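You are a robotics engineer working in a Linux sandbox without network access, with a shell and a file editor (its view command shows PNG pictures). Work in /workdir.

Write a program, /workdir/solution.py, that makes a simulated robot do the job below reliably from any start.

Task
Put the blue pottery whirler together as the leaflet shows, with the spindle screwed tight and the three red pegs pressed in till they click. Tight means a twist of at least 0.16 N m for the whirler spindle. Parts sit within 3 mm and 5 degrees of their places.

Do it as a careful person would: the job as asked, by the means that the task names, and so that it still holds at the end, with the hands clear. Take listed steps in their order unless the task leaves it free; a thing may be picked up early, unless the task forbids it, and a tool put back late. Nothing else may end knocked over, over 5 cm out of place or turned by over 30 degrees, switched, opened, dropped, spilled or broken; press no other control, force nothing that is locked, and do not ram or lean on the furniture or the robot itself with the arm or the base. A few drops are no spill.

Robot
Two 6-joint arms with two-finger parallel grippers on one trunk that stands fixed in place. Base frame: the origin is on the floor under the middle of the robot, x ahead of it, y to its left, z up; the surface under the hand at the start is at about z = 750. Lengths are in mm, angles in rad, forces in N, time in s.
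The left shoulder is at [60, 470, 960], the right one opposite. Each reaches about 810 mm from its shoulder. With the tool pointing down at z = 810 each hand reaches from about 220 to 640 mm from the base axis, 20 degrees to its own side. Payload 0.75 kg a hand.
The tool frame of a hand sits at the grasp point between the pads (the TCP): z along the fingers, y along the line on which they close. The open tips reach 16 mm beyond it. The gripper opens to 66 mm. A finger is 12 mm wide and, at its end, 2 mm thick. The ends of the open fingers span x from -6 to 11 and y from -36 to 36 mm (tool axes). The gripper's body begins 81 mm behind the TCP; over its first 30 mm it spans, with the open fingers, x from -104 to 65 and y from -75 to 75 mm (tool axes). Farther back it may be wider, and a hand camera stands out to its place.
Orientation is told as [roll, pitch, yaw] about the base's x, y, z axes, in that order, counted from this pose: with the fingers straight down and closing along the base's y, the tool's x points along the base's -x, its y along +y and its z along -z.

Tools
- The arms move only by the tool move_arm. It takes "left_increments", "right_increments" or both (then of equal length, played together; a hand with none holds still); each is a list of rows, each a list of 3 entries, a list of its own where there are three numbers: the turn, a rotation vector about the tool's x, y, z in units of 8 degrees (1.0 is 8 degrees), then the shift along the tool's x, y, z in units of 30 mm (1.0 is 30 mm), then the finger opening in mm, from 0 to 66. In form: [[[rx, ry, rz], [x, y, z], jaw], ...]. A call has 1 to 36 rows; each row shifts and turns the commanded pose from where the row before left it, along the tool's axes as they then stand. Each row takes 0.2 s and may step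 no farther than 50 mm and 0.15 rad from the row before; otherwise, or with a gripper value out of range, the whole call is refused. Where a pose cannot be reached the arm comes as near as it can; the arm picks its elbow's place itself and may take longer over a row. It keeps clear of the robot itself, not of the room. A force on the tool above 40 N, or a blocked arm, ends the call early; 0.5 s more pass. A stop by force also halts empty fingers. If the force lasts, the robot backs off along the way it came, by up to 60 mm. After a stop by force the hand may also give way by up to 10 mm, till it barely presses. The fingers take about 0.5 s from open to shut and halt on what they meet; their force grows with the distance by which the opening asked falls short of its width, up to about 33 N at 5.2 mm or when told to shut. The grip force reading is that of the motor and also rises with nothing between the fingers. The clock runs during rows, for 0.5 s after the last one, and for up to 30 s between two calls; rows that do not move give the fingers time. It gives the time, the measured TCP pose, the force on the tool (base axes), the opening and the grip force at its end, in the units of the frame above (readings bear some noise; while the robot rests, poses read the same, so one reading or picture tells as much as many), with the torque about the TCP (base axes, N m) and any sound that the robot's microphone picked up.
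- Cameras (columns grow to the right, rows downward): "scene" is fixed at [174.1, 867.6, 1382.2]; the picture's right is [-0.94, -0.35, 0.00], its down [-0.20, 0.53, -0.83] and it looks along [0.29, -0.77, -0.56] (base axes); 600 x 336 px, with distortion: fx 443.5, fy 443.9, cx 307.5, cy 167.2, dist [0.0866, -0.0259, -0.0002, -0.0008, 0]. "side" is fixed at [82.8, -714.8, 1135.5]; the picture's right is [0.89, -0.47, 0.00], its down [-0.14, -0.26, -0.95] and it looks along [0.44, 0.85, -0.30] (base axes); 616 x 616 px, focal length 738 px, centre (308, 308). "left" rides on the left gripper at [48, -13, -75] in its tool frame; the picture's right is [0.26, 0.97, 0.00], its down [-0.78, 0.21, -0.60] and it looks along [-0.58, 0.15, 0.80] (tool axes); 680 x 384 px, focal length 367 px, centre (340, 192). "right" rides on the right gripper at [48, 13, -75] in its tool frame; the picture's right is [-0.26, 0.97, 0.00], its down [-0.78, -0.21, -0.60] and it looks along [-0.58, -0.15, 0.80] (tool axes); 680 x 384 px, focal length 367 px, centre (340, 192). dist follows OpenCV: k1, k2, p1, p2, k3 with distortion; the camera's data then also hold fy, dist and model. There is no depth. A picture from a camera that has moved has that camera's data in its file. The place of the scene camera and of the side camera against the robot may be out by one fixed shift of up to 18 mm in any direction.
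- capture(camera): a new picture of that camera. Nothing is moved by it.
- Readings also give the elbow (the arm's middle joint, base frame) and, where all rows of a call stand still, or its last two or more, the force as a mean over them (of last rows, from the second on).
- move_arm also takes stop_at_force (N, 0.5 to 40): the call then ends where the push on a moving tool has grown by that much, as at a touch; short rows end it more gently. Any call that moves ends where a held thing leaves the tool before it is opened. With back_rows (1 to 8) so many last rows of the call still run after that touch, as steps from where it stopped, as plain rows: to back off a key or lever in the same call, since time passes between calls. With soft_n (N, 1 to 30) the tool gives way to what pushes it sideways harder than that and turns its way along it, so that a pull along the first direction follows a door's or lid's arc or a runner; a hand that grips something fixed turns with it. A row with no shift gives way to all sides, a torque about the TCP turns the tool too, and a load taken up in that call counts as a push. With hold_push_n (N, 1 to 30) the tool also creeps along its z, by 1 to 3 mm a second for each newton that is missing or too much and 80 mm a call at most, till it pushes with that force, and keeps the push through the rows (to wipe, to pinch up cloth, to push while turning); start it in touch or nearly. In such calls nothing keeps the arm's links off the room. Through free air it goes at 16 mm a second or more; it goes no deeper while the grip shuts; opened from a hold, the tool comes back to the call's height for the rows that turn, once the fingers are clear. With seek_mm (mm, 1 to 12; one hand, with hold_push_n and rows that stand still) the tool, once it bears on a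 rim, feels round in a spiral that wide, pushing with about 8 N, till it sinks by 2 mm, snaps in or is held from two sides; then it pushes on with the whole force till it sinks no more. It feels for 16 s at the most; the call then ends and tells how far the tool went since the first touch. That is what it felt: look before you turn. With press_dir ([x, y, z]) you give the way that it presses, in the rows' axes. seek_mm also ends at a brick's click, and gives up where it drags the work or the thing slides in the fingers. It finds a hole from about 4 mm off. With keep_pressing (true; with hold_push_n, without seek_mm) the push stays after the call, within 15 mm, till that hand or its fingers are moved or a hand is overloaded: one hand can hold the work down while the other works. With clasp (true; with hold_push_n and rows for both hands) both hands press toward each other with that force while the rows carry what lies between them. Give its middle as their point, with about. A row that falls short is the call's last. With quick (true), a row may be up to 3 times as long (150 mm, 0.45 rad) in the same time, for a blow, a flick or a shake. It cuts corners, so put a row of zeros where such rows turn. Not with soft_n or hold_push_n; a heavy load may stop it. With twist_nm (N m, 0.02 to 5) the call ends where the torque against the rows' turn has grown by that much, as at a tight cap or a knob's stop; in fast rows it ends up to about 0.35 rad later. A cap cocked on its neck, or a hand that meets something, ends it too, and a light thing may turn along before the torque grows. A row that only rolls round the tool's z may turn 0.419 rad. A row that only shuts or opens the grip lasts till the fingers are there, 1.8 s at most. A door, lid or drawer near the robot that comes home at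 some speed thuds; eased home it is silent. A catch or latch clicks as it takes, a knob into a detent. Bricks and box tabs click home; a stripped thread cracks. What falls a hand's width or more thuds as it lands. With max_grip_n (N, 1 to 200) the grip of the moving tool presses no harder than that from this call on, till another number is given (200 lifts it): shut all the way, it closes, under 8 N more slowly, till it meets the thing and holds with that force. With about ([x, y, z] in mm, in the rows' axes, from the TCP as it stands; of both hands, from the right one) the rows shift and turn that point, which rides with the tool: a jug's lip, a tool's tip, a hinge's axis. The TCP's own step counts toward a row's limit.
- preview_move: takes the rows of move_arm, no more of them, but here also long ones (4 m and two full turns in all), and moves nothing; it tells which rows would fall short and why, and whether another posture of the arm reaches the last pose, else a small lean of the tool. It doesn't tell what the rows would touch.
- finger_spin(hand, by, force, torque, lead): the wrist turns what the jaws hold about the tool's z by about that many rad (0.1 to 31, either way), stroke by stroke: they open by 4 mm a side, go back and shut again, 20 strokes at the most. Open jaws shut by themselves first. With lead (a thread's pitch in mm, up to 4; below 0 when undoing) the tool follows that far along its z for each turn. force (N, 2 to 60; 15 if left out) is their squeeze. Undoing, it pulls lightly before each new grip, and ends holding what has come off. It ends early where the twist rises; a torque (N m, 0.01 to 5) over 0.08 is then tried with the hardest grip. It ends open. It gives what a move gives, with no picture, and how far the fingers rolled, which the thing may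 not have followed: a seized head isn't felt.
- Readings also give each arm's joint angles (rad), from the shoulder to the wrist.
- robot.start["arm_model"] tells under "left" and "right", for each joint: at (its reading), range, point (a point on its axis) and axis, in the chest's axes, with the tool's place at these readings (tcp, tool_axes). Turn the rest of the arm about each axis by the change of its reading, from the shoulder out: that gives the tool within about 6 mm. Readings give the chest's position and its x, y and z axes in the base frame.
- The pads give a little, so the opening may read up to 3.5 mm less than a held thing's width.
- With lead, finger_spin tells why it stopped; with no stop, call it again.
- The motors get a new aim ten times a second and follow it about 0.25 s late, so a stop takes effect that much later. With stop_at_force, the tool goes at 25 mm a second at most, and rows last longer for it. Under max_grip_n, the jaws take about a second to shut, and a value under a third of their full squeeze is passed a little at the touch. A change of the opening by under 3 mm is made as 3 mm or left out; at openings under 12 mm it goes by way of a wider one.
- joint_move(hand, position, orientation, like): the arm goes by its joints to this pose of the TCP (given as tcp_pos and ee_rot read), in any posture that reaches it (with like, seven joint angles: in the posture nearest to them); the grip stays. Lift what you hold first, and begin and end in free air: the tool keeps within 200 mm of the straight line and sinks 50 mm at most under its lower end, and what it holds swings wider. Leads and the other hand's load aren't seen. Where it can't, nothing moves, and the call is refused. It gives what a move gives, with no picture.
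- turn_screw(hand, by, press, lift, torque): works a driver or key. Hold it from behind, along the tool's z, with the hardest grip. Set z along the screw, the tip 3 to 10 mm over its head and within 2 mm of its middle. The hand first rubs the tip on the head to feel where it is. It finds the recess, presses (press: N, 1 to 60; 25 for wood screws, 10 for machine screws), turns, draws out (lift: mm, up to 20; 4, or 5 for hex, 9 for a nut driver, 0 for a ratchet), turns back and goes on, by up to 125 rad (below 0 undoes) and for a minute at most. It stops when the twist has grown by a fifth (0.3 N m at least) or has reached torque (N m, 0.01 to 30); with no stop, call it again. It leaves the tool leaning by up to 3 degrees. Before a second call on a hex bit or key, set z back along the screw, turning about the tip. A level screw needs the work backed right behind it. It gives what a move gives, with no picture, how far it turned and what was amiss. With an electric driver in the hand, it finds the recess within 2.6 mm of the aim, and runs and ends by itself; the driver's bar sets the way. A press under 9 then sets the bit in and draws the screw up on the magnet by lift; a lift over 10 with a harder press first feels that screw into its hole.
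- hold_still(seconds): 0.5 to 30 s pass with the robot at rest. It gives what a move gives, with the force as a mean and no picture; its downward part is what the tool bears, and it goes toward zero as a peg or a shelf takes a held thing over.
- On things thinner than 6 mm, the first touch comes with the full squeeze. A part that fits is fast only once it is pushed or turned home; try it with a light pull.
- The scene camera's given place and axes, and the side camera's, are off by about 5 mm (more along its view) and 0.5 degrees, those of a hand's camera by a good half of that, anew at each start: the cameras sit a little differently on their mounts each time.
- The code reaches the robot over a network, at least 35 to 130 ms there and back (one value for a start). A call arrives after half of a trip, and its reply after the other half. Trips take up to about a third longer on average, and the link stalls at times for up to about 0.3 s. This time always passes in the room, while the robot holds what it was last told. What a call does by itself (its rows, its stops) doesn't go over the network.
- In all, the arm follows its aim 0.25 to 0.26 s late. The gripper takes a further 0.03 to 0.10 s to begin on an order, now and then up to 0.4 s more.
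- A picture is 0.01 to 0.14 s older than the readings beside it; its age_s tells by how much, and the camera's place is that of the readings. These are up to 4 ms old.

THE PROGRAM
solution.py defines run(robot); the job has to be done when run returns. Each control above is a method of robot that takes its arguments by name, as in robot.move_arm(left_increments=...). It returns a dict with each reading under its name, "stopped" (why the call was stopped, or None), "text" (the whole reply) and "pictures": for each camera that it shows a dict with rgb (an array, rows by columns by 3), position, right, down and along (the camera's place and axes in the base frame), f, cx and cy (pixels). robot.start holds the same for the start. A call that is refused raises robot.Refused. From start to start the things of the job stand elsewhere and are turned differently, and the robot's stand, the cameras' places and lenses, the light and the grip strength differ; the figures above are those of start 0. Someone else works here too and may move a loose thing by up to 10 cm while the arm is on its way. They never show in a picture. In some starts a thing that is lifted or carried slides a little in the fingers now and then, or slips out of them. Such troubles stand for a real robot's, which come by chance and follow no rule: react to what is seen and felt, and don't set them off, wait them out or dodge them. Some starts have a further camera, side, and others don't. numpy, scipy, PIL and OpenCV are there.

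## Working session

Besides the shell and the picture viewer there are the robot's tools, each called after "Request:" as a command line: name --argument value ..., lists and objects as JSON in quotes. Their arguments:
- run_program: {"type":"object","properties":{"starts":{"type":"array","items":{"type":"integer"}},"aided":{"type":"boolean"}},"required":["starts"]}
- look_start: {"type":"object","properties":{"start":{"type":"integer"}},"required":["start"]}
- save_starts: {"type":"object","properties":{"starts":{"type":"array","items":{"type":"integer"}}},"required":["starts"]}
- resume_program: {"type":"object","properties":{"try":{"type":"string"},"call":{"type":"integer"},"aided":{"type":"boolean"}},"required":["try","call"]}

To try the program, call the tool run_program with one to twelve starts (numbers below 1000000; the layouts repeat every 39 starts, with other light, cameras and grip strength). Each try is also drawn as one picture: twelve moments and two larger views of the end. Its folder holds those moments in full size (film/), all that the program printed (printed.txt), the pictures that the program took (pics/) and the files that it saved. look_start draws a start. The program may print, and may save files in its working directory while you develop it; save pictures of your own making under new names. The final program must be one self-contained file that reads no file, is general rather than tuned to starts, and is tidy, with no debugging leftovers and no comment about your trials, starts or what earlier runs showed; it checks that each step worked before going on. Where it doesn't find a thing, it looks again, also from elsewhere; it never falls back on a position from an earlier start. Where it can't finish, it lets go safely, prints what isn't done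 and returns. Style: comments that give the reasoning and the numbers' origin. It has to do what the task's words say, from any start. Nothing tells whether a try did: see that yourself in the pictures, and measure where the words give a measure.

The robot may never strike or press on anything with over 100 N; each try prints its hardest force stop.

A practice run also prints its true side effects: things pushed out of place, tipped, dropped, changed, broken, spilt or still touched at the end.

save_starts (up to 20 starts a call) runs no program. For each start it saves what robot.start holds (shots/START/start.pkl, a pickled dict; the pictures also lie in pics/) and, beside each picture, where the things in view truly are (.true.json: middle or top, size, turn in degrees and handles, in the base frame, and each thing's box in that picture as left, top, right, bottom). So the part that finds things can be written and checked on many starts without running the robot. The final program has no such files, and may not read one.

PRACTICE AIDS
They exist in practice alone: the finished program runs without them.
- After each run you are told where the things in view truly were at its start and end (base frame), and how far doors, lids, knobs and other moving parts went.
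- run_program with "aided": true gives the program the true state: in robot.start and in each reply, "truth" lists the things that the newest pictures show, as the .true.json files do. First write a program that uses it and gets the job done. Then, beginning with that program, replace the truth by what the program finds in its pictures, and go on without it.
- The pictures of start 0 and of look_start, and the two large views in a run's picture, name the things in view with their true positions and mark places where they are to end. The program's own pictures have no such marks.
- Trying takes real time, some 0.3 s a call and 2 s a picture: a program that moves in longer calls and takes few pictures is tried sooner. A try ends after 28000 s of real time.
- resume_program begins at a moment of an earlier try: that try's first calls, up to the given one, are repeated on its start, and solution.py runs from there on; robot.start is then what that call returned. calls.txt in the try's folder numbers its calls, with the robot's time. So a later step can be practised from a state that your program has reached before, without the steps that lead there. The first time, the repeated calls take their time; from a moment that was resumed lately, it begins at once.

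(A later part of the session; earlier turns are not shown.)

```bash
cd /workdir && ls src dev && wc -l src/* && cat build.sh && cat src/p0*.py src/p1*.py src/p2*.py
```

```text
dev:
an1.py
an2.py
an3.py
an4.py
crops.py
dry.py
e1.py
e10.py
e11.py
e12.py
e13.py
e14.py
e15.py
e16.py
e17.py
e2.py
e3.py
e4.py
e5.py
e6.py
e7.py
e8.py
e9.py
ed.py
fing.py
geo1.py
geo2.py
geo3.py
geo4.py
geo5.py
geo6.py
kin.py
last.py
ld.py
lg.py
noway.py
p7_old.py
plan1.py
plan2.py
plan3.py
plan4.py
sfm.py
sfm_004_start0.pkl
sfm_004_start5.pkl
shapes.py
sheet.py
stiff.py
stiff2.py
sv.py
t.sh
top.py
tr.sh
trace.py
tv.py
views_004_start0.pkl
views_004_start5.pkl
vis.py

src:
p0_base.py
p1_kin.py
p2_shapes.py
p3_vision.py
p4_room.py
p5_arm.py
p6_eyes.py
p7_plan.py
p8_hands.py
p9_job.py
   132 src/p0_base.py
    80 src/p1_kin.py
   233 src/p2_shapes.py
   263 src/p3_vision.py
   132 src/p4_room.py
   137 src/p5_arm.py
   339 src/p6_eyes.py
   156 src/p7_plan.py
   160 src/p8_hands.py
   538 src/p9_job.py
  2170 total
#!/bin/bash
# build.sh experiment.py -> solution.py with tracing ; build.sh -> final
cd /workdir
if [ -n "$1" ]; then cat src/p?_*.py dev/trace.py $1 > solution.py; else cat src/p?_*.py | grep -v '^ *TRACE(' > solution.py; fi
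python3 -m py_compile solution.py
"""Put the pottery whirler together as its leaflet shows.

Order of the leaflet: foot, spindle (screwed in), washer, ball ring, washer,
head, three pegs (pressed in).

The arms are soft and their readings are degrees off, so the program first
calibrates each arm and its camera by looking at the foot from several sides.
Parts are found by fitting the edges of their models to the hand cameras'
pictures: on the table before each grip, in the fingers before each fitting,
and on the whirler afterwards. Lengths are in mm, angles in rad, forces in N.
A pose is a 4 x 4 matrix in the base frame; most helpers take stacks of them.
"""
import copy
import itertools

import cv2
import numpy as np
from numpy.linalg import inv, norm
from scipy.spatial.transform import Rotation

X, Y, Z = np.eye(3)
DEG = np.pi / 180
TABLE = 750.0  # The task's table height; calibration makes it exact by definition.


class Trouble(Exception):
    """A step did not work out; the caller looks again and retries, or gives up."""


class Lost(Exception):
    """The job cannot be finished."""


class Missing(Trouble):
    """A part is not where it was."""

    def __init__(self, thing):
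        super().__init__(f'the {thing.shape.name} is not where it was')
        self.thing = thing


# ------------------------------------------------------------------ geometry

def unit(v):
    return v / np.maximum(norm(v, axis=-1, keepdims=True), 1e-12)


def shift(v):
    v = np.asarray(v, float)
    pose = np.tile(np.eye(4), v.shape[:-1] + (1, 1))
    pose[..., :3, 3] = v
    return pose


def turn(axis, angle=1.0):
    vector = np.asarray(axis, float) * np.asarray(angle, float)[..., None]
    pose = shift(np.zeros(vector.shape))
    matrices = Rotation.from_rotvec(vector.reshape(-1, 3)).as_matrix()
    pose[..., :3, :3] = matrices.reshape(vector.shape + (3,))
    return pose


def frame(axes, origin):
    """The pose whose axes are nearest to the given (rounded) columns."""
    u, _, vt = np.linalg.svd(axes)
    pose = shift(origin)
    pose[:3, :3] = u @ vt
    return pose


def spot(pose):
    return pose[..., :3, 3]


def carry(pose, points):
    return points @ np.swapaxes(pose[..., :3, :3], -1, -2) + pose[..., None, :3, 3]


def nudge(pose, step):
    """Shift a pose by step[:3] and turn it about its origin by step[3:] (base axes)."""
    moved = turn(step[..., 3:]) @ pose
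    moved[..., :3, 3] = spot(pose) + step[..., :3]
    return moved


def between(start, end):
    """The step with which nudge takes start to end."""
    matrices = end[..., :3, :3] @ np.swapaxes(start[..., :3, :3], -1, -2)
    vector = Rotation.from_matrix(matrices.reshape(-1, 3, 3)).as_rotvec()
    return np.concatenate([spot(end) - spot(start), vector.reshape(matrices.shape[:-1])], -1)


def aligned(place, pose):
    """place, turned about its own z to be as like pose as it can be."""
    m = inv(place) @ pose
    return place @ turn(Z, np.arctan2(m[1, 0] - m[0, 1], m[0, 0] + m[1, 1]))


def lean(pose):
    """The angle between a pose's z and the vertical."""
    return np.arccos(np.clip(pose[..., 2, 2], -1, 1))


def apart(a, b):
    """The level distance between points."""
    return norm((a - b)[..., :2], axis=-1)


def grid(*axes):
    return np.stack(np.meshgrid(*axes, indexing='ij'), -1).reshape(-1, len(axes)).astype(float)


def spread(reach, step):
    """Evenly spaced values from -reach to reach, 0 among them."""
    count = int(reach / step + 1e-6)
    return np.arange(-count, count + 1) * step


def around(count):
    return np.arange(count) * 2 * np.pi / count


def scattered(total, count):
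    """Up to count indices, spread by the golden ratio so that no pattern is missed."""
    return np.unique(np.int32(np.arange(count) * 0.618034 % 1 * total))


def circle(radius, height, count):
    angles = around(count)
    return np.c_[radius * np.cos(angles), radius * np.sin(angles), np.full(count, float(height))]


# ---------------------------------------------------------------- kinematics

# Link lengths, the upper arm's built-in bend and the ranges are those of
# robot.start["arm_model"]. The elbow is kept from stretching and the wrist from
# straightening, because near those singular postures the arm does not follow well.
UPPER_ARM, BEND, FOREARM, HAND = 305.85, 0.196, 300.0, 199.7
LOWEST = np.array([-1.7, -1.6, 0.55, -2.7, 0.28, -2.95])
HIGHEST = np.array([1.7, 1.17, 2.7, 2.7, 2.05, 2.95])
FINGERS_DOWN = turn(Y, np.pi)

# How far an arm may be from its model: joint zeros (the task speaks of 2 to 6
# degrees in all), the camera on its mount (half of 5 mm and 0.5 degrees, with a
# reserve), and the shoulder against the table.
ERROR_SIZES = np.r_[np.array([1.5, 1.5, 1.5, 3, 2, 2.5]) * DEG, [3.0] * 3, [0.3 * DEG] * 3, 1.0, 1.0, 3.0, [0.2 * DEG] * 2, 1e-5]


class Chain:
    """One arm's geometry: as the robot reckons it, and as calibration finds it."""

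    def __init__(self, name):
        self.side = s = {'left': -1.0, 'right': 1.0}[name]
        self.shoulder = shift([60, -470 * s, 960])
        # The camera's place on the gripper, as given in the task.
        axes = [[-0.256 * s, 0.9667, 0], [-0.7756, -0.2054 * s, -0.597], [-0.577, -0.1528 * s, 0.8023]]
        self.mount = frame(np.transpose(axes), [48.2, 12.8 * s, -74.7])
        self.error = np.zeros(len(ERROR_SIZES))

    def links(self, q):
        """Elbow, wrist and tool, from the shoulder."""
        upper = turn(Z, self.side * q[..., 0]) @ turn(Y, q[..., 1] + BEND)
        elbow = upper @ shift(Z * UPPER_ARM) @ turn(Y, q[..., 2] - BEND)
        wrist = elbow @ shift(Z * FOREARM) @ turn(Z, self.side * q[..., 3])
        tool = wrist @ turn(Y, q[..., 4]) @ turn(Z, self.side * q[..., 5]) @ shift(Z * HAND)
        return elbow, wrist, tool

    def angles(self, tool):
        """The inverse of links (elbow up, wrist bent forward), and whether it reaches."""
        wrist = spot(tool) - HAND * tool[..., :3, 2]
        cosine = ((wrist ** 2).sum(-1) - UPPER_ARM ** 2 - FOREARM ** 2) / (2 * UPPER_ARM * FOREARM)
        fold = np.arccos(np.clip(cosine, -1, 1))
        waist = np.arctan2(wrist[..., 1], wrist[..., 0])
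        pitch = (np.arctan2(norm(wrist[..., :2], axis=-1), wrist[..., 2])
                 - np.arctan2(FOREARM * np.sin(fold), UPPER_ARM + FOREARM * np.cos(fold)))
        rest = turn(Y, -pitch - fold) @ turn(Z, -waist) @ tool
        return np.stack([self.side * waist, pitch - BEND, fold + BEND,
                         self.side * np.arctan2(rest[..., 1, 2], rest[..., 0, 2]), lean(rest),
                         self.side * np.arctan2(rest[..., 2, 1], -rest[..., 2, 0])], -1)

    def told(self, q):
        """The tool pose that the robot would report at these joint readings."""
        return self.shoulder @ self.links(q)[2]

    def untold(self, pose):
        return self.angles(inv(self.shoulder) @ pose)

    def base(self, error=None):
        return nudge(self.shoulder, (self.error if error is None else error)[12:])

    def tool(self, q, error=None):
        """Where the tool truly is at these joint readings."""
        error = self.error if error is None else error
        return self.base(error) @ self.links(q + error[:6])[2]

    def lens(self, error=None):
        """The camera in the tool's frame."""
        return nudge(self.mount, (self.error if error is None else error)[6:12])

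    def camera(self, q, error=None):
        return self.tool(q, error) @ self.lens(error)

    def solve(self, tool):
        """The joint readings at which the tool truly has this pose."""
        return self.angles(inv(self.base()) @ tool) - self.error[:6]

    def leeway(self, q):
        """How far inside the allowed ranges a posture lies; below 0 it is out."""
        room = np.minimum(q - LOWEST, HIGHEST - q).min(-1)
        return np.where(q[..., 2] + self.error[2] > BEND + 0.2, room, -1.0)


# -------------------------------------------------------------- part models

class Piece:
    """A convex (radius, height) profile, turned about z or swept along an outline."""

    def __init__(self, profile, outline=None, at=(0, 0), step=3.0):
        self.profile = np.array(profile, float)
        self.at = np.r_[at, 0.0]
        self.round = outline is None
        if self.round:
            count = 72 if self.profile[:, 0].max() > 30 else 32
            # Slightly enlarged, so that the polygon's sides straddle the circle.
            outline = circle(1 + (np.pi / count) ** 2 / 2.5, 0, count)[:, :2]
        outline = np.array(outline, float)
        sides = np.roll(outline, -1, 0) - outline
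        self.walls = unit(np.c_[sides[:, 1], -sides[:, 0]])
        self.widths = (self.walls * outline).sum(1)
        runs = np.roll(self.profile, -1, 0) - self.profile
        faces = unit(np.c_[runs[:, 1], -runs[:, 0]])
        real = self.profile[:, 0] + np.roll(self.profile[:, 0], -1) > 0  # The axis is no face.
        self.faces, self.levels = faces[real], (faces * self.profile).sum(1)[real]
        corners = np.array([np.c_[outline * r, np.full(len(outline), z)] for r, z in self.profile])
        normals = unit(np.array([np.c_[self.walls * a, np.full(len(outline), b)] for a, b in faces]))
        edges = []  # Point, direction, and the normals of the two faces that meet there.
        for i, j in np.ndindex(corners.shape[:2]):
            start = corners[i, j]
            for end, other in ((corners[i, (j + 1) % len(outline)], normals[i - 1, j]),
                               (corners[(i + 1) % len(corners), j], normals[i, j - 1])):
                length = norm(end - start)
                if length > 0.3 and normals[i, j] @ other < 0.99999 and norm((start + end)[:2]) > 0.2:
                    count = max(1, int(length / step + 0.43))
                    edges += [(self.at + start + (end - start) * (k + 0.5) / count,
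                               (end - start) / length, normals[i, j], other) for k in range(count)]
        self.edges = np.array(edges)
        # Convex bits that together make up the piece: one for each side, if it has a bore.
        sectors = np.concatenate([corners, np.roll(corners, 1, 1)]).swapaxes(0, 1) + self.at
        self.bits = sectors if self.profile[:, 0].min() > 0 else sectors.reshape(1, -1, 3)

    def distance(self, points):
        """At most the distance to the surface; below 0 inside."""
        points = points - self.at
        if self.round:
            radius = np.hypot(points[..., 0], points[..., 1])
        else:
            radius = (points[..., :2] @ self.walls.T - self.widths).max(-1) + 1
        return (np.stack([radius, points[..., 2]], -1) @ self.faces.T - self.levels).max(-1)


def rod(*profile, **options):
    """A piece without a bore, from the outer points of its profile."""
    return Piece([(0, profile[0][1]), *profile, (0, profile[-1][1])], **options)


def block(half_x, half_y, bottom, top, angle=0.0, **options):
    corners = np.array([[1, -1], [1, 1], [-1, 1], [-1, -1]]) * [half_x, half_y]
    return rod((1, bottom), (1, top), outline=corners @ turn(Z, angle)[:2, :2].T, **options)


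def drawn_circle(radius, height, at=(0, 0)):
    """Edges for a circle that shows on a top face, such as the dark of a hole."""
    count = int(np.clip(3 * radius, 12, 48))
    points, up = circle(radius, height, count), np.tile(Z, (count, 1))
    return np.stack([points + np.r_[at, 0], unit(np.cross(up, points)), up, -up], 1)


PROBES = np.geomspace(1, 70, 10)[:, None]  # Where along a line of sight a part may hide its own edge.


class Shape:
    """A part's model: its edges for the cameras, its body for keeping clear.

    marks are points on it that show its colour. rests lists how it can lie on
    a flat top (the pose over the touched point, for heading 0); headings is how
    many different headings the search tries.
    """

    def __init__(self, name, pieces, colour=None, marks=(), drawn=(), rests=(np.eye(4),), headings=(0.0,)):
        self.name, self.pieces, self.colour = name, pieces, colour
        self.marks, self.rests, self.headings = np.array(marks, float), np.array(rests), np.array(headings)
        edges = list(drawn)
        for piece in pieces:
            bare = np.ones(len(piece.edges), bool)
            for other in pieces:
                if other is not piece:
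                    bare &= other.distance(piece.edges[:, 0]) > 0.05
            edges.append(piece.edges[bare])
        self.edges = np.vstack(edges)
        # Creases of under 60 degrees are too faint to count on, except as outlines.
        self.sharp = (self.edges[:, 2] * self.edges[:, 3]).sum(1) < 0.52
        self.planes = (self.edges[:, 2:] * self.edges[:, :1]).sum(2)
        self.low, self.high = self.edges[:, 0].min(0), self.edges[:, 0].max(0)
        self.middle = (self.low + self.high) / 2
        self.radius = norm(self.edges[:, 0] - self.middle, axis=1).max()
        self.skin = self.edges[scattered(len(self.edges), 120), 0]
        self.bits = [bit for piece in pieces for bit in piece.bits]

    def distance(self, points):
        return np.min([piece.distance(points) for piece in self.pieces], 0)

    def poses(self, headings):
        return (turn(Z, headings)[:, None] @ self.rests).reshape(-1, 4, 4)

    def seen(self, pose, eye, most=None):
        """Points and directions (own frame) of the edges that show from eye."""
        points, along = self.edges[:, 0], self.edges[:, 1]
        eye = carry(inv(pose), eye[None])[0]
        a, b = (self.edges[:, 2:] @ eye > self.planes).T
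        shows = np.flatnonzero((a != b) | (a & self.sharp))
        if most:
            shows = shows[scattered(len(shows), most)]
        probes = points[shows, None] + unit(eye - points[shows])[:, None] * PROBES
        shows = shows[(self.distance(probes) > -0.15).all(1)]
        return points[shows], along[shows]


def lying(height, rise=0.0):
    """A pin-like part on its side, its top end toward +x and raised by the angle rise."""
    return shift(Z * height) @ turn(Y, np.pi / 2 - rise)


# The parts' dimensions were measured in close pictures of them. Foot, head, rings
# and board have their origin in the middle of their underside; spindle and peg
# have it half way along, with z toward the end that is up in the whirler.
FOOT_TOP, FOOT_BOSS = 42.0, 24.0
SPINDLE_TIP, HEX_BOTTOM, HEX_TOP, SPINDLE_TOP = -37.0, -28.0, -12.0, 37.0
PEG_TIP, PEG_SHOULDER, PEG_TOP = -21.0, -10.2, 21.0
HEAD_TOP, HUB = 40.0, 21.0
BOSSES = circle(56, HEAD_TOP, 3)
BOARD_TOP, POST_TOP = 18.0, 26.0
POSTS = np.array([[x, -30, POST_TOP] for x in (-90, -15, 60)], float)

FOOT = Shape(
    'foot',
    [rod((68, 0), (68, 13.3), (61, 19.7), (50, 23.6), (36, 26.4), (24, 28.3)),
     Piece([(6.7, 27), (FOOT_BOSS, 27), (FOOT_BOSS, 39.5), (21.8, FOOT_TOP), (6.7, FOOT_TOP)])],
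    'blue', np.r_[circle(58, 21, 10), circle(36, 27, 6)], [drawn_circle(5.24, 39.5)])
# The spindle lies on its hexagon. Its shaft rests on the same top (8 degrees
# down), or on the board's edge (12 degrees up), where it may have rolled onto a corner.
SPINDLE = Shape(
    'spindle',
    [rod((1, HEX_BOTTOM), (1, HEX_TOP), outline=carry(turn(Z, np.pi / 6), circle(17.32, 0, 6))[:, :2]),
     rod((8, HEX_TOP - 0.5), (8, 35.5), (6.5, SPINDLE_TOP)),
     rod((4.6, SPINDLE_TIP), (4.6, HEX_BOTTOM + 0.5))],
    'grey', np.outer([0, -22, -16, -8, 8, 16, 24, 32], Z),
    rests=[lying(13.3, -8 * DEG), lying(21, 12 * DEG), lying(22.5, 12 * DEG) @ turn(Z, 30 * DEG)], headings=around(36))
PEG = Shape(
    'peg',
    [rod((8, PEG_SHOULDER), (8, 18.3), (5.3, PEG_TOP)), rod((3, PEG_TIP), (4, -20), (4, PEG_SHOULDER + 0.5))],
    'red', np.outer([3, -7, -2, 8, 13, 18], Z), rests=[lying(8)], headings=around(24))
WASHER = Shape(
    'washer', [Piece([(8.5, 1), (9.5, 0), (18.4, 0), (19, 0.6), (19, 6.4), (18.4, 7), (9.5, 7), (8.5, 6)])],
    'grey', circle(16, 7, 10))
# The ball ring's cage is 5.3 thick; its balls stand out to 8.
BALL_RING = Shape(
    'ball ring', [Piece([(8.5, 1.35), (18.4, 1.35), (19, 1.95), (19, 6.05), (18.4, 6.65), (8.5, 6.65)])],
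    'warm', circle(17.5, 6.65, 10))
THICKNESS = {WASHER: 7.0, BALL_RING: 8.0}
# The head's round pieces are searched for first, because they need no heading.
RIM = Shape('rim', [Piece([(66, 26), (80, 26), (80, HEAD_TOP), (66, HEAD_TOP)]), rod((HUB, 0), (HUB, HEAD_TOP))],
            'grey', np.r_[[HEAD_TOP * Z], circle(14, HEAD_TOP, 3), circle(70, HEAD_TOP, 12)])
HEAD = Shape(
    'head',
    RIM.pieces
    + [block(23.5, 3.65, 30, HEAD_TOP, angle, at=middle[:2], step=5)
       for angle, middle in zip(around(3), -circle(43, 0, 3))]
    + [block(14, 3.65, 30, HEAD_TOP, angle, at=middle[:2], step=5)
       for angle, middle in zip(around(3), circle(33.5, 0, 3))]
    + [Piece([(4.8, 26), (11, 26), (11, HEAD_TOP), (4.8, HEAD_TOP)], at=boss[:2]) for boss in BOSSES],
    'grey', RIM.marks, headings=around(90)[:30])
BOARD = Shape(
    'board', [block(125, 60, 0, BOARD_TOP, step=8)]
    + [rod((14, BOARD_TOP), (14, POST_TOP), (6, POST_TOP + 5), at=post[:2], step=30) for post in POSTS],
    drawn=[drawn_circle(r, BOARD_TOP, (x, 30)) for x, r in ((-90, 4.6), (-30, 4.6), (30, 4.6), (95, 5.3))],
    headings=around(120))
# The leaflet is 420 wide and 306 tall, and leans back by 30 degrees from its lower edge.
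LEANING = shift(5 * Z) @ turn(Y, 30 * DEG)
SHEET = Shape('sheet', [block(1, 210, 0, 306, step=14)], 'grey', grid([-1], spread(200, 50), [12, 150]),
              rests=[LEANING], headings=spread(21, 3) * DEG)
LEAFLET = Shape('leaflet', [block(70, 210, 0, 306, at=(69, 0), step=14)])  # With the stand behind it.

# A finger as its outline in the hand's camera gives it: corners as x, distance out
# from the jaw's face, z. It is a wedge whose middle lies 2.6 off the tool's axis,
# with a round lump at its root.
PAD_X, FINGERTIP, OPEN = 2.6, 16.0, 66.0
WEDGE = np.array([[PAD_X + side * x, out, z] for side in (-1, 1) for x, out, z in
                  ((5.1, 0, FINGERTIP), (5.1, 2.8, FINGERTIP), (28.5, 6.8, -62), (22, 34.3, -62))])
LUMP = np.array([[x, out, z] for out in (8, 34) for x, z in ((0, -48), (24, -45), (32, -53), (34, -66), (0, -66))])


def both_fingers(points, width):
    return np.array([(points + Y * width / 2) * [1, side, 1] for side in (-1, 1)])


class Group:
    """Things that stand together, as one model to fit; its frame is that of the first."""

    colour = None

    def __init__(self, things):
        self.members = [(thing.shape, inv(things[0].pose) @ thing.pose) for thing in things]

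    def seen(self, pose, eye, most=None):
        edges, inner_eye = [], carry(inv(pose), eye[None])
        for shape, place in self.members:
            points, along = shape.seen(pose @ place, eye)
            edges.append((carry(place, points), along @ place[:3, :3].T))
        points, along = (np.concatenate(column) for column in zip(*edges))
        probes = points[:, None] + unit(inner_eye - points)[:, None] * PROBES
        shows = np.all([shape.distance(carry(inv(place), probes)) > -0.5 for shape, place in self.members], (0, 2))
        return points[shows], along[shows]


class OpenFingers:
    """The open fingers as a model to fit: they show how the camera sits on its hand."""

    colour = None

    @staticmethod
    def seen(pose, eye, most=None):
        eye = carry(inv(pose), eye[None])
        points, along = [], []
        for corners in both_fingers(WEDGE, OPEN):
            rays = corners - eye
            outline = corners[cv2.convexHull(np.float32(rays[:, :2] / rays[:, 2:]), returnPoints=False)[:, 0]]
            for start, end in zip(outline, np.roll(outline, -1, 0)):
                points += list(np.linspace(start, end, 2 + int(norm(end - start) ** 0.7 * 2.5))[1:-1])
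                along += [unit(end - start)] * (len(points) - len(along))
        near_tip = np.flatnonzero(np.array(points)[:, 2] > -30)
        if most:
            near_tip = near_tip[scattered(len(near_tip), most)]
        return np.array(points)[near_tip], np.array(along)[near_tip]
```

```bash
cd /workdir && cat src/p3*.py src/p4*.py
```

```text
# -------------------------------------------------------------------- vision

GLARE = 248  # Pixels this bright have lost their colour.


class View:
    """A hand camera's picture, and where that camera stood."""

    def __init__(self, picture, arm):
        self.arm, self.width, self.load = arm, arm.width, copy.copy(arm.load)
        told = frame(np.c_[picture['right'], picture['down'], picture['along']], picture['position'])
        self.q = arm.untold(told @ inv(arm.mount))
        self.rgb = picture['rgb']
        self.focal, self.centre = picture['f'], np.array([picture['cx'], picture['cy']]) - 0.5
        self.size = np.array(self.rgb.shape[1::-1])
        self.place()

    def place(self):
        """Take up the arm's present calibration, and blank out the fingers."""
        self.camera, self.tool = self.arm.camera(self.q), self.arm.tool(self.q)
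        self.eye = spot(self.camera)
        self.free, self.maps = self.between_fingers(self.arm, self.width), {}

    def between_fingers(self, arm, width=OPEN, load=None):
        """The pixels that an arm's fingers, and what they hold, leave free in its camera."""
        mask, tool = np.ones(self.rgb.shape[:2], np.uint8), self.camera @ inv(arm.lens())
        for corners in (*both_fingers(WEDGE, width), *both_fingers(LUMP, width)):
            self.blank(mask, carry(tool, corners))
        for bit in load.shape.bits if load else []:
            self.blank(mask, carry(tool @ load.pose, bit))
        return mask

    def blank(self, mask, points):
        points = points[(points - self.eye) @ self.camera[:3, 2] > 5]
        if len(points):
            outline = cv2.convexHull(np.int32(np.clip(self.project(points), -5000, 5000)))
            cv2.fillConvexPoly(mask, outline, 0)
            cv2.polylines(mask, [outline], True, 0, 7)

    def beside(self, things):
        """The free pixels that neither the load nor any of these things covers."""
        mask = self.between_fingers(self.arm, self.width, self.load)
        for thing in things:
            for bit in thing.shape.bits:
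                self.blank(mask, carry(thing.pose, bit))
        return mask

    def past(self, things):
        """This view, for what lies behind the load and these things."""
        view = copy.copy(self)
        view.free, view.maps = self.beside(things), {}
        return view

    def pixels(self, local):
        return local[..., :2] / np.maximum(local[..., 2:], 1) * self.focal + self.centre

    def project(self, points):
        return self.pixels((points - self.eye) @ self.camera[:3, :3])

    def look_up(self, image, pixels, outside=0):
        u, v = np.moveaxis(np.clip(pixels + 0.5, 2, self.size - 3).astype(int), -1, 0)
        return np.where((u > 2) & (v > 2) & (u < self.size[0] - 3) & (v < self.size[1] - 3), image[v, u], outside)

    def shows(self, points):
        return self.look_up(self.free, self.project(points)) > 0

    def tints(self):
        """Per pixel, log(red / blue) and log(red / green): these ignore brightness."""
        red, green, blue = np.log(cv2.blur(self.rgb, (3, 3)).astype(np.float32) + 8).transpose(2, 0, 1)
        return red - blue, red - green

    def wood(self):
        """Tints from the middle of the work area, most of which is bare table."""
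        points = grid(np.arange(280, 620, 8), np.arange(-220, 340, 8), [TABLE])
        pixels = self.project(points[self.shows(points)])
        pixels = pixels[self.look_up(self.rgb[..., 0], pixels) < GLARE]
        return np.array([self.look_up(tint, pixels) for tint in self.tints()])

    def colour(self, name):
        """How well each pixel has a colour (0 to 1), judged against the table's wood."""
        if name not in self.maps:
            warmth, redness = (tint - wood for tint, wood in zip(self.tints(), self.arm.wood))
            margin = {'blue': -0.6 - warmth, 'red': redness - 0.4,
                      'grey': np.minimum(-0.15 - warmth, warmth + 1.0),
                      'warm': np.minimum(warmth + 0.15, 0.4 - redness)}[name]  # Wood and brass.
            fits = np.clip(0.5 + margin * 6, 0, 1)
            if name in ('grey', 'warm'):  # In glare, wood and metal look alike.
                fits[self.rgb[..., :2].min(2) >= GLARE] = 0.55
            self.maps[name] = np.where(self.free, fits, 0.3).astype(np.float32)
        return self.maps[name]

    def stark(self):
        """The picture with departures from the wood's colour stressed, and shadows on it subdued."""
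        if 'stark' not in self.maps:
            warmth, redness = self.arm.wood
            wood = unit(np.exp([0, -redness, -warmth]))
            self.maps['stark'] = self.rgb @ np.float32(2 * np.eye(3) - 1.3 * np.outer(wood, wood))
        return self.maps['stark']

    def edge_maps(self, slack):
        """For eight directions, how clear an edge runs that way within slack pixels."""
        if 0 not in self.maps:
            smooth = cv2.GaussianBlur(self.stark(), (0, 0), 0.8)
            dx, dy = cv2.Sobel(smooth, -1, 1, 0, scale=1 / 8), cv2.Sobel(smooth, -1, 0, 1, scale=1 / 8)
            xx, xy, yy = (dx * dx).sum(2), (dx * dy).sum(2), (dy * dy).sum(2)
            across = [s * s * xx - 2 * s * c * xy + c * c * yy for c, s, _ in np.float32(circle(1, 0, 16)[:8])]
            # Wood grain and noise stay under 3 grey levels a pixel; 15 is a sure edge.
            strength = np.clip((np.sqrt(xx + yy) - 3) / 12, 0, 1) * self.free
            self.maps[0] = np.uint8([255 * strength * np.clip(a / (xx + yy + 1), 0, 1) ** 4 for a in across])
        if slack not in self.maps:
            wide, narrow = (cv2.getStructuringElement(cv2.MORPH_ELLIPSE, (2 * r + 1,) * 2) for r in (slack, slack // 2))
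            maps = np.array([cv2.dilate(m, wide) // 2 + cv2.dilate(m, narrow) // 2 for m in self.maps[0]])
            maps[:, self.free == 0] = maps[:, [0, -1]] = maps[:, :, [0, -1]] = 70  # Unseen: neither for nor against.
            self.maps[slack] = maps
        return self.maps[slack]

    def rate(self, shape, poses, offsets, slack):
        """Scores (0 to 1) for each pose at each offset; edges may be slack mm off."""
        middle = offsets.mean(0)
        pixels = self.focal * slack / norm(spot(poses[0]) + middle - self.eye)
        maps = self.edge_maps(int(np.clip(round(pixels), 1, 12)))
        axes = self.camera[:3, :3]
        moves = np.float32(offsets @ axes)[:, None]

        def indices(points):
            local = np.float32((points - self.eye) @ axes) + moves
            scale = self.focal / np.maximum(local[..., 2], 1)
            return [np.clip(local[..., k] * scale + np.float32(self.centre[k] + 0.5), 0, self.size[k] - 1).astype(int)
                    for k in (1, 0)]

        scores = []
        for pose in poses:
            points, along = shape.seen(pose, self.eye - middle, 90)
            points, along = carry(pose, points), along @ pose[:3, :3].T
            du, dv = (self.project(points + middle + along) - self.project(points + middle)).T
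            ways = np.round(np.arctan2(dv, du) * 8 / np.pi).astype(int) % 8
            score = maps[(ways, *indices(points))].mean(1) / 255
            if shape.colour:
                score = 0.7 * score + 0.3 * self.colour(shape.colour)[tuple(indices(carry(pose, shape.marks)))].mean(1)
            scores.append(score)
        return np.array(scores)

    def edges(self, points, along, reach):
        """Look reach pixels to both sides of model edges for the picture's edge.

        Gives the normals in the picture, how far along them the edge lies, its
        contrast, and whether the place can be seen at all.
        """
        pixels = self.project(points)
        tangents = unit(self.project(points + 0.2 * along) - pixels)
        normals = np.c_[-tangents[:, 1], tangents[:, 0]]
        steps = spread(reach + 1.5, 0.5)
        where = (pixels[:, None, None] + steps[:, None, None] * normals[:, None, None]
                 + spread(1.5, 1.5)[:, None] * tangents[:, None, None])
        samples = cv2.remap(self.stark(), np.float32(where.reshape(len(points), -1, 2)), None, cv2.INTER_LINEAR,
                            borderMode=cv2.BORDER_REPLICATE)
        profile = samples.reshape(where.shape[:3] + (3,)).mean(2)
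        slope = norm(profile[:, 4:] - profile[:, :-4], axis=2)
        before, here, after, steps = slope[:, :-2], slope[:, 1:-1], slope[:, 2:], steps[3:-3]
        peaks = here * (here >= before) * (here > after)
        best = np.arange(len(points)), (peaks * np.exp(-0.8 * (steps / reach) ** 2)).argmax(1)
        bend = np.minimum(before[best] - 2 * here[best] + after[best], -1e-6)
        offsets = steps[best[1]] + np.clip(0.25 * (before[best] - after[best]) / bend, -0.5, 0.5)
        clear = self.look_up(self.free, pixels) * self.look_up(self.free, pixels + offsets[:, None] * normals)
        return normals, offsets, peaks[best] * clear, clear > 0


def doubt(sizes, axes=np.eye(4)):
    """The information matrix of a pose known to these sizes (mm, degrees) along axes."""
    rotation = np.kron(np.eye(2), axes[:3, :3])
    return rotation @ np.diag((np.array(sizes, float) * ([1] * 3 + [DEG] * 3)) ** -2.0) @ rotation.T


class Fit:
    """A model drawn onto the edges in some views, starting from a guess.

    match is the share of its visible edges that the pictures confirm, visible the
    share that is in view, and knowledge the information that the edges gave.
    """

    def __init__(self, shape, guess, views, prior, slack=3.0):
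        self.shape, self.pose = shape, guess
        widest = np.clip(slack * views[-1].focal / norm(spot(guess) - views[-1].eye), 3, 14)
        for reach in np.r_[np.geomspace(widest, 2, 5), 1.5]:
            rows, offsets, contrast, clear = (np.concatenate(column) for column in
                                              zip(*[self.compare(view, reach) for view in views]))
            step, drift = np.zeros(6), between(guess, self.pose)
            for _ in range(6):
                # Faint edges count less, and far ones are likely something else's.
                weights = np.clip((contrast - 7) / 14, 0, 1) / (1 + ((offsets - rows @ step) * 4 / reach) ** 2)
                self.knowledge = rows.T @ (rows * weights[:, None])
                step = np.linalg.solve(self.knowledge + prior, rows.T @ (weights * offsets) - prior @ drift)
            self.pose = nudge(self.pose, step)
        self.visible = clear.mean()
        self.match = ((contrast > 10) & (np.abs(offsets - rows @ step) < 1)).sum() / (clear.sum() + 3)
        self.tint = 1.0
        if shape.colour:
            marks = carry(self.pose, shape.marks)
            tints = [view.look_up(view.colour(shape.colour), view.project(marks))[view.shows(marks)] for view in views]
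            self.tint = (np.concatenate(tints).sum() + 0.25) / (sum(map(len, tints)) + 0.5)

    def compare(self, view, reach):
        points, along = self.shape.seen(self.pose, view.eye)
        points = carry(self.pose, points)
        normals, offsets, contrast, clear = view.edges(points, along @ self.pose[:3, :3].T, reach)
        # How each point's picture moves along its normal as the model shifts and turns.
        local = (points - view.eye) @ view.camera[:3, :3]
        inward = -(normals * local[:, :2]).sum(1) / local[:, 2]
        pull = np.c_[normals, inward] * view.focal / local[:, 2:] @ view.camera[:3, :3].T
        return np.c_[pull, np.cross(points - spot(self.pose), pull)], offsets, contrast, clear


def best_poses(views, shape, poses, offsets, slack, count=3):
    """The best-rated poses that lie clearly apart, as (score, pose)."""
    scores = np.mean([view.rate(shape, poses, offsets, slack) for view in views], 0)
    found = []
    for _ in range(min(count, len(offsets))):
        which, where = np.unravel_index(scores.argmax(), scores.shape)
        found.append((scores[which, where], shift(offsets[where]) @ poses[which]))
        scores[np.ix_(norm(poses[:, :3, :3] - poses[which, :3, :3], axis=(1, 2)) < 0.6,
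                      norm(offsets - offsets[where], axis=1) < 4 * slack)] = 0
    return found


def showing_best(views, masks, points, count):
    """The views that show these points best: most of them, and from near."""
    worth = np.array([view.look_up(mask, view.project(points)).mean() ** 2 / norm(view.eye - points.mean(0))
                      for view, mask in zip(views, masks)])
    return [views[k] for k in np.argsort(-worth)[:count] if worth[k] > 0.25 * worth.max()]


def scan(views, masks, shape, places, step):
    """Guesses (score, pose) for a part that rests on any of these places, from the pixels in masks."""
    poses = shape.poses(shape.headings)
    middles = places + carry(poses[0], shape.middle[None])
    # The part's colour must show there from most sides; that spares most of the search.
    shown, votes = np.zeros((2, len(views), len(places)))
    for k, (view, mask) in enumerate(zip(views, masks)):
        shown[k] = view.look_up(mask, view.project(middles)) * (norm(middles - view.eye, axis=1) < 560)
        there = shown[k] > 0
        if len(poses) > 1:
            tint, marks = cv2.dilate(view.colour(shape.colour), np.ones((5, 5))), middles[there, None]
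        else:
            tint, marks = view.colour(shape.colour), places[there, None] + shape.marks[::2]
        votes[k, there] = view.look_up(tint, view.project(marks), 0.4).mean(1)
    keep = votes.sum(0) > 0.57 * shown.sum(0) + 0.02
    if len(poses) > 1:  # So must edges, close by.
        busy = [view.look_up(cv2.blur(view.edge_maps(0).max(0), (25, 25)), view.project(middles)) for view in views]
        keep &= ((np.array(busy) - 25.0) * shown).sum(0) > 0
    places, shown = places[keep], shown[:, keep]
    # Wood shows round a real part, but not round things on the floor.
    round_about = places[:, None] + circle(min(shape.radius, 85) + 8, 0, 8)
    wood = [view.look_up(view.colour('warm'), view.project(round_about), 0.3).mean(1) for view in views]
    keep = ((np.array(wood) - 0.42) * shown).sum(0) > 0
    # Which edges show depends on the direction of sight, so the search goes by tiles.
    places, found = places[keep], []
    tiles = np.unique(places // [70, 70, 5], axis=0, return_inverse=True)[1].ravel()
    for tile in np.unique(tiles):
        own = places[tiles == tile]
        best = showing_best(views, masks, np.resize(own, shape.skin.shape) + carry(poses[0], shape.skin), 2)
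        found += best_poses(best, shape, poses, own, 0.7 * step, 2) if best else []
    return sorted(found, key=lambda guess: -guess[0])

# ------------------------------------------------------------- keeping clear

class Thing:
    """A part and where it is believed to be."""

    def __init__(self, shape, pose):
        self.shape, self.pose = shape, pose

    @property
    def middle(self):
        return carry(self.pose, self.shape.middle[None])[0]

    def distance(self, points):
        """Exact enough within 25 mm; farther off, the distance to a ball or box round it."""
        distance = norm(points - self.middle, axis=-1) - self.shape.radius
        near = distance < 100
        if near.any():
            local = carry(inv(self.pose), points[near])
            boxed = np.maximum(self.shape.low - local, local - self.shape.high).max(-1)
            boxed[boxed < 25] = self.shape.distance(local[boxed < 25])
            distance[near] = boxed
        return distance


def finger_points():
    """Points all over a finger's wedge, closest together at its tip."""
    tips, roots = WEDGE[[0, 1, 4, 5]], WEDGE[[2, 3, 6, 7]]
    rings = tips + (roots - tips) * (np.array([0, 4, 8, 13, 19, 26, 34, 44, 55, 66, 78]) / 78)[:, None, None]
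    return np.concatenate([rings, (rings[:, :2] + rings[:, 2:]) / 2], 1).reshape(-1, 3)


FINGER = np.r_[finger_points(), LUMP]
# The gripper's body in the tool's frame, measured with the other hand's camera:
# the fingers' rail, the camera, the large box opposite it, and the wrist.
BOX = grid([-116, -88, -62], [-24, 0, 24], [-98, -120, -142])
BODY = np.r_[grid([-29, 0, 29], spread(74, 18.5), [-77]), grid([-29, 29], spread(74, 37), [-104]),
             grid([44, 65], [-32, 0, 32], [-74, -96]), BOX, circle(32, -135, 6), circle(32, -170, 6)]
BODY_MARGIN = 7.0  # Covers the gaps between the body's points.
MARGIN = 22.0      # The room kept on the way: a fast arm cuts corners and trails by a centimetre.


def off_line(points, start, end):
    """Distances of points from stretches (one stretch for each set of points)."""
    run, points = (end - start)[:, None], points - start[:, None]
    share = np.clip((points * run).sum(-1) / (run * run).sum(-1), 0, 1)
    return norm(points - share[..., None] * run, axis=-1)


class Room:
    """What stands on the table, and how a hand gets past it."""

    def __init__(self, things=(), unknown=0.0, wall=None):
        self.things, self.chance = list(things), np.random.default_rng(1)
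        self.unknown = unknown  # Things not yet found, or moved since, may lie this high anywhere.
        self.wall = wall        # Till the leaflet is found, it may rise anywhere beyond this x.

    def of(self, shape):
        return [thing for thing in self.things if thing.shape is shape]

    def distance(self, points, table=True):
        x, _, z = np.moveaxis(points, -1, 0)
        # The robot's own platform ends at x = 165 and is 100 higher than the table.
        distance = np.maximum(x - 170, z - TABLE - 105)
        if table:
            # Fingers may come 2 closer to the table than to things: a touch there does no harm.
            # The layer in which unknown things may lie is not forbidden, but counts as tight.
            height = z - TABLE + 2
            distance = np.minimum(distance, np.maximum(height - self.unknown, height * MARGIN / (MARGIN + self.unknown)))
        if self.wall and not self.of(LEAFLET):
            distance = np.minimum(distance, (self.wall - x) * np.cos(30 * DEG) + (z - TABLE) * np.sin(30 * DEG))
        for thing in self.things:
            distance = np.minimum(distance, thing.distance(points))
        return distance

    def clearance(self, arm, q, jaw, load=None):
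        """For each posture, the least room round arm, fingers and load."""
        elbow, wrist, tool = (arm.base() @ link for link in arm.links(q + arm.error[:6]))
        forearm = spot(wrist)[:, None] + (spot(elbow) - spot(wrist))[:, None] * np.array([[0], [0.2], [0.4]])
        fingers = both_fingers(FINGER, np.reshape(jaw, (-1, 1, 1)))
        points = [np.concatenate([carry(tool, finger) for finger in fingers], 1), carry(tool, BODY), forearm]
        margins = [0, BODY_MARGIN, 50]
        if load:
            points, margins = points + [carry(tool @ load.pose, load.shape.skin)], margins + [0]
        margins = np.repeat(margins, [len(part[0]) for part in points])
        room = (self.distance(np.concatenate(points, 1)) - margins).min(1)
        # The gripper must also stay off its own forearm, upper arm and shoulder.
        shoulder = np.tile(spot(arm.shoulder), (len(q), 1))
        folded = ((off_line(carry(tool, BOX), spot(elbow), spot(wrist)).min(1) < 42)
                  | (off_line(points[1], shoulder, spot(elbow)).min(1) < 70)
                  | (off_line(points[1], shoulder, shoulder - 110 * Z).min(1) < 95))
        return np.where(folded | (arm.leeway(q) < -0.05), -1, room)

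    def ways(self, arm, goal):
        """Ways to try: straight in the joints, arching up from the shoulder, or backing into the open first."""
        yield [goal]
        for rise, fold in grid([0.12, 0.25, 0.4], [1, 0]):
            high = np.clip(np.array([arm.q, goal]) + [0, -rise, fold * rise, 0, 0, 0], LOWEST, HIGHEST)
            yield from ([high.mean(0), goal], [high[0], goal], [high[1], goal], [*high, goal])
        exits = []
        for end in (arm.q, goal):
            near = np.clip(end + self.chance.normal(size=(120, 6)) * 55 / LEVERS, LOWEST, HIGHEST)
            room = [np.minimum(self.clearance(arm, end + share * (near - end), arm.width, arm.load), 70 * share)
                    for share in (0.25, 0.5, 1)]
            exits.append(near[np.argsort(-np.sum(room, 0))[:3]])
        for first, last in itertools.product(*exits):
            middle = (first + last) / 2
            yield from ([first, last, goal], [first, np.r_[middle[0], PARKED[1:3], middle[3:]], last, goal],
                        [first, np.r_[first[0], PARKED[1:]], np.r_[last[0], PARKED[1:]], last, goal])

    def route(self, arm, goal):
        """Postures that lead the arm to goal and the pace that suits them, or None.

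        Near a tight end the way may be as tight. Where no way has the full margin,
        half of it will do for an arm that goes slowly.
        """
        ends = self.clearance(arm, np.array([arm.q, goal]), arm.width, arm.load) - 2.5
        for margin, pace in ((MARGIN, 30 if arm.load else 44), (MARGIN / 2, 14)):
            for way in self.ways(arm, goal):
                steps = np.concatenate([np.linspace(a, b, 3 + int(np.abs((b - a) * LEVERS).sum() / margin))
                                        for a, b in zip([arm.q] + way, way)])
                from_ends = np.abs((steps[:, None] - [arm.q, goal]) * LEVERS).max(2)
                needed = np.minimum(margin, (ends + margin / 150 * from_ends).min(1))
                if all((self.clearance(arm, steps[part], arm.width, arm.load) >= needed[part]).all()
                       for part in (slice(2, None, 4), slice(None))):
                    return way, pace
        return None


LEVERS = np.array([500, 500, 380, 180, 200, 100])  # Roughly how far the gripper goes per rad of each joint.
PARKED = np.array([0.0, -0.5, 2.0, 0.0, 1.6, 0.0])  # Hand high in front of its own shoulder.
```

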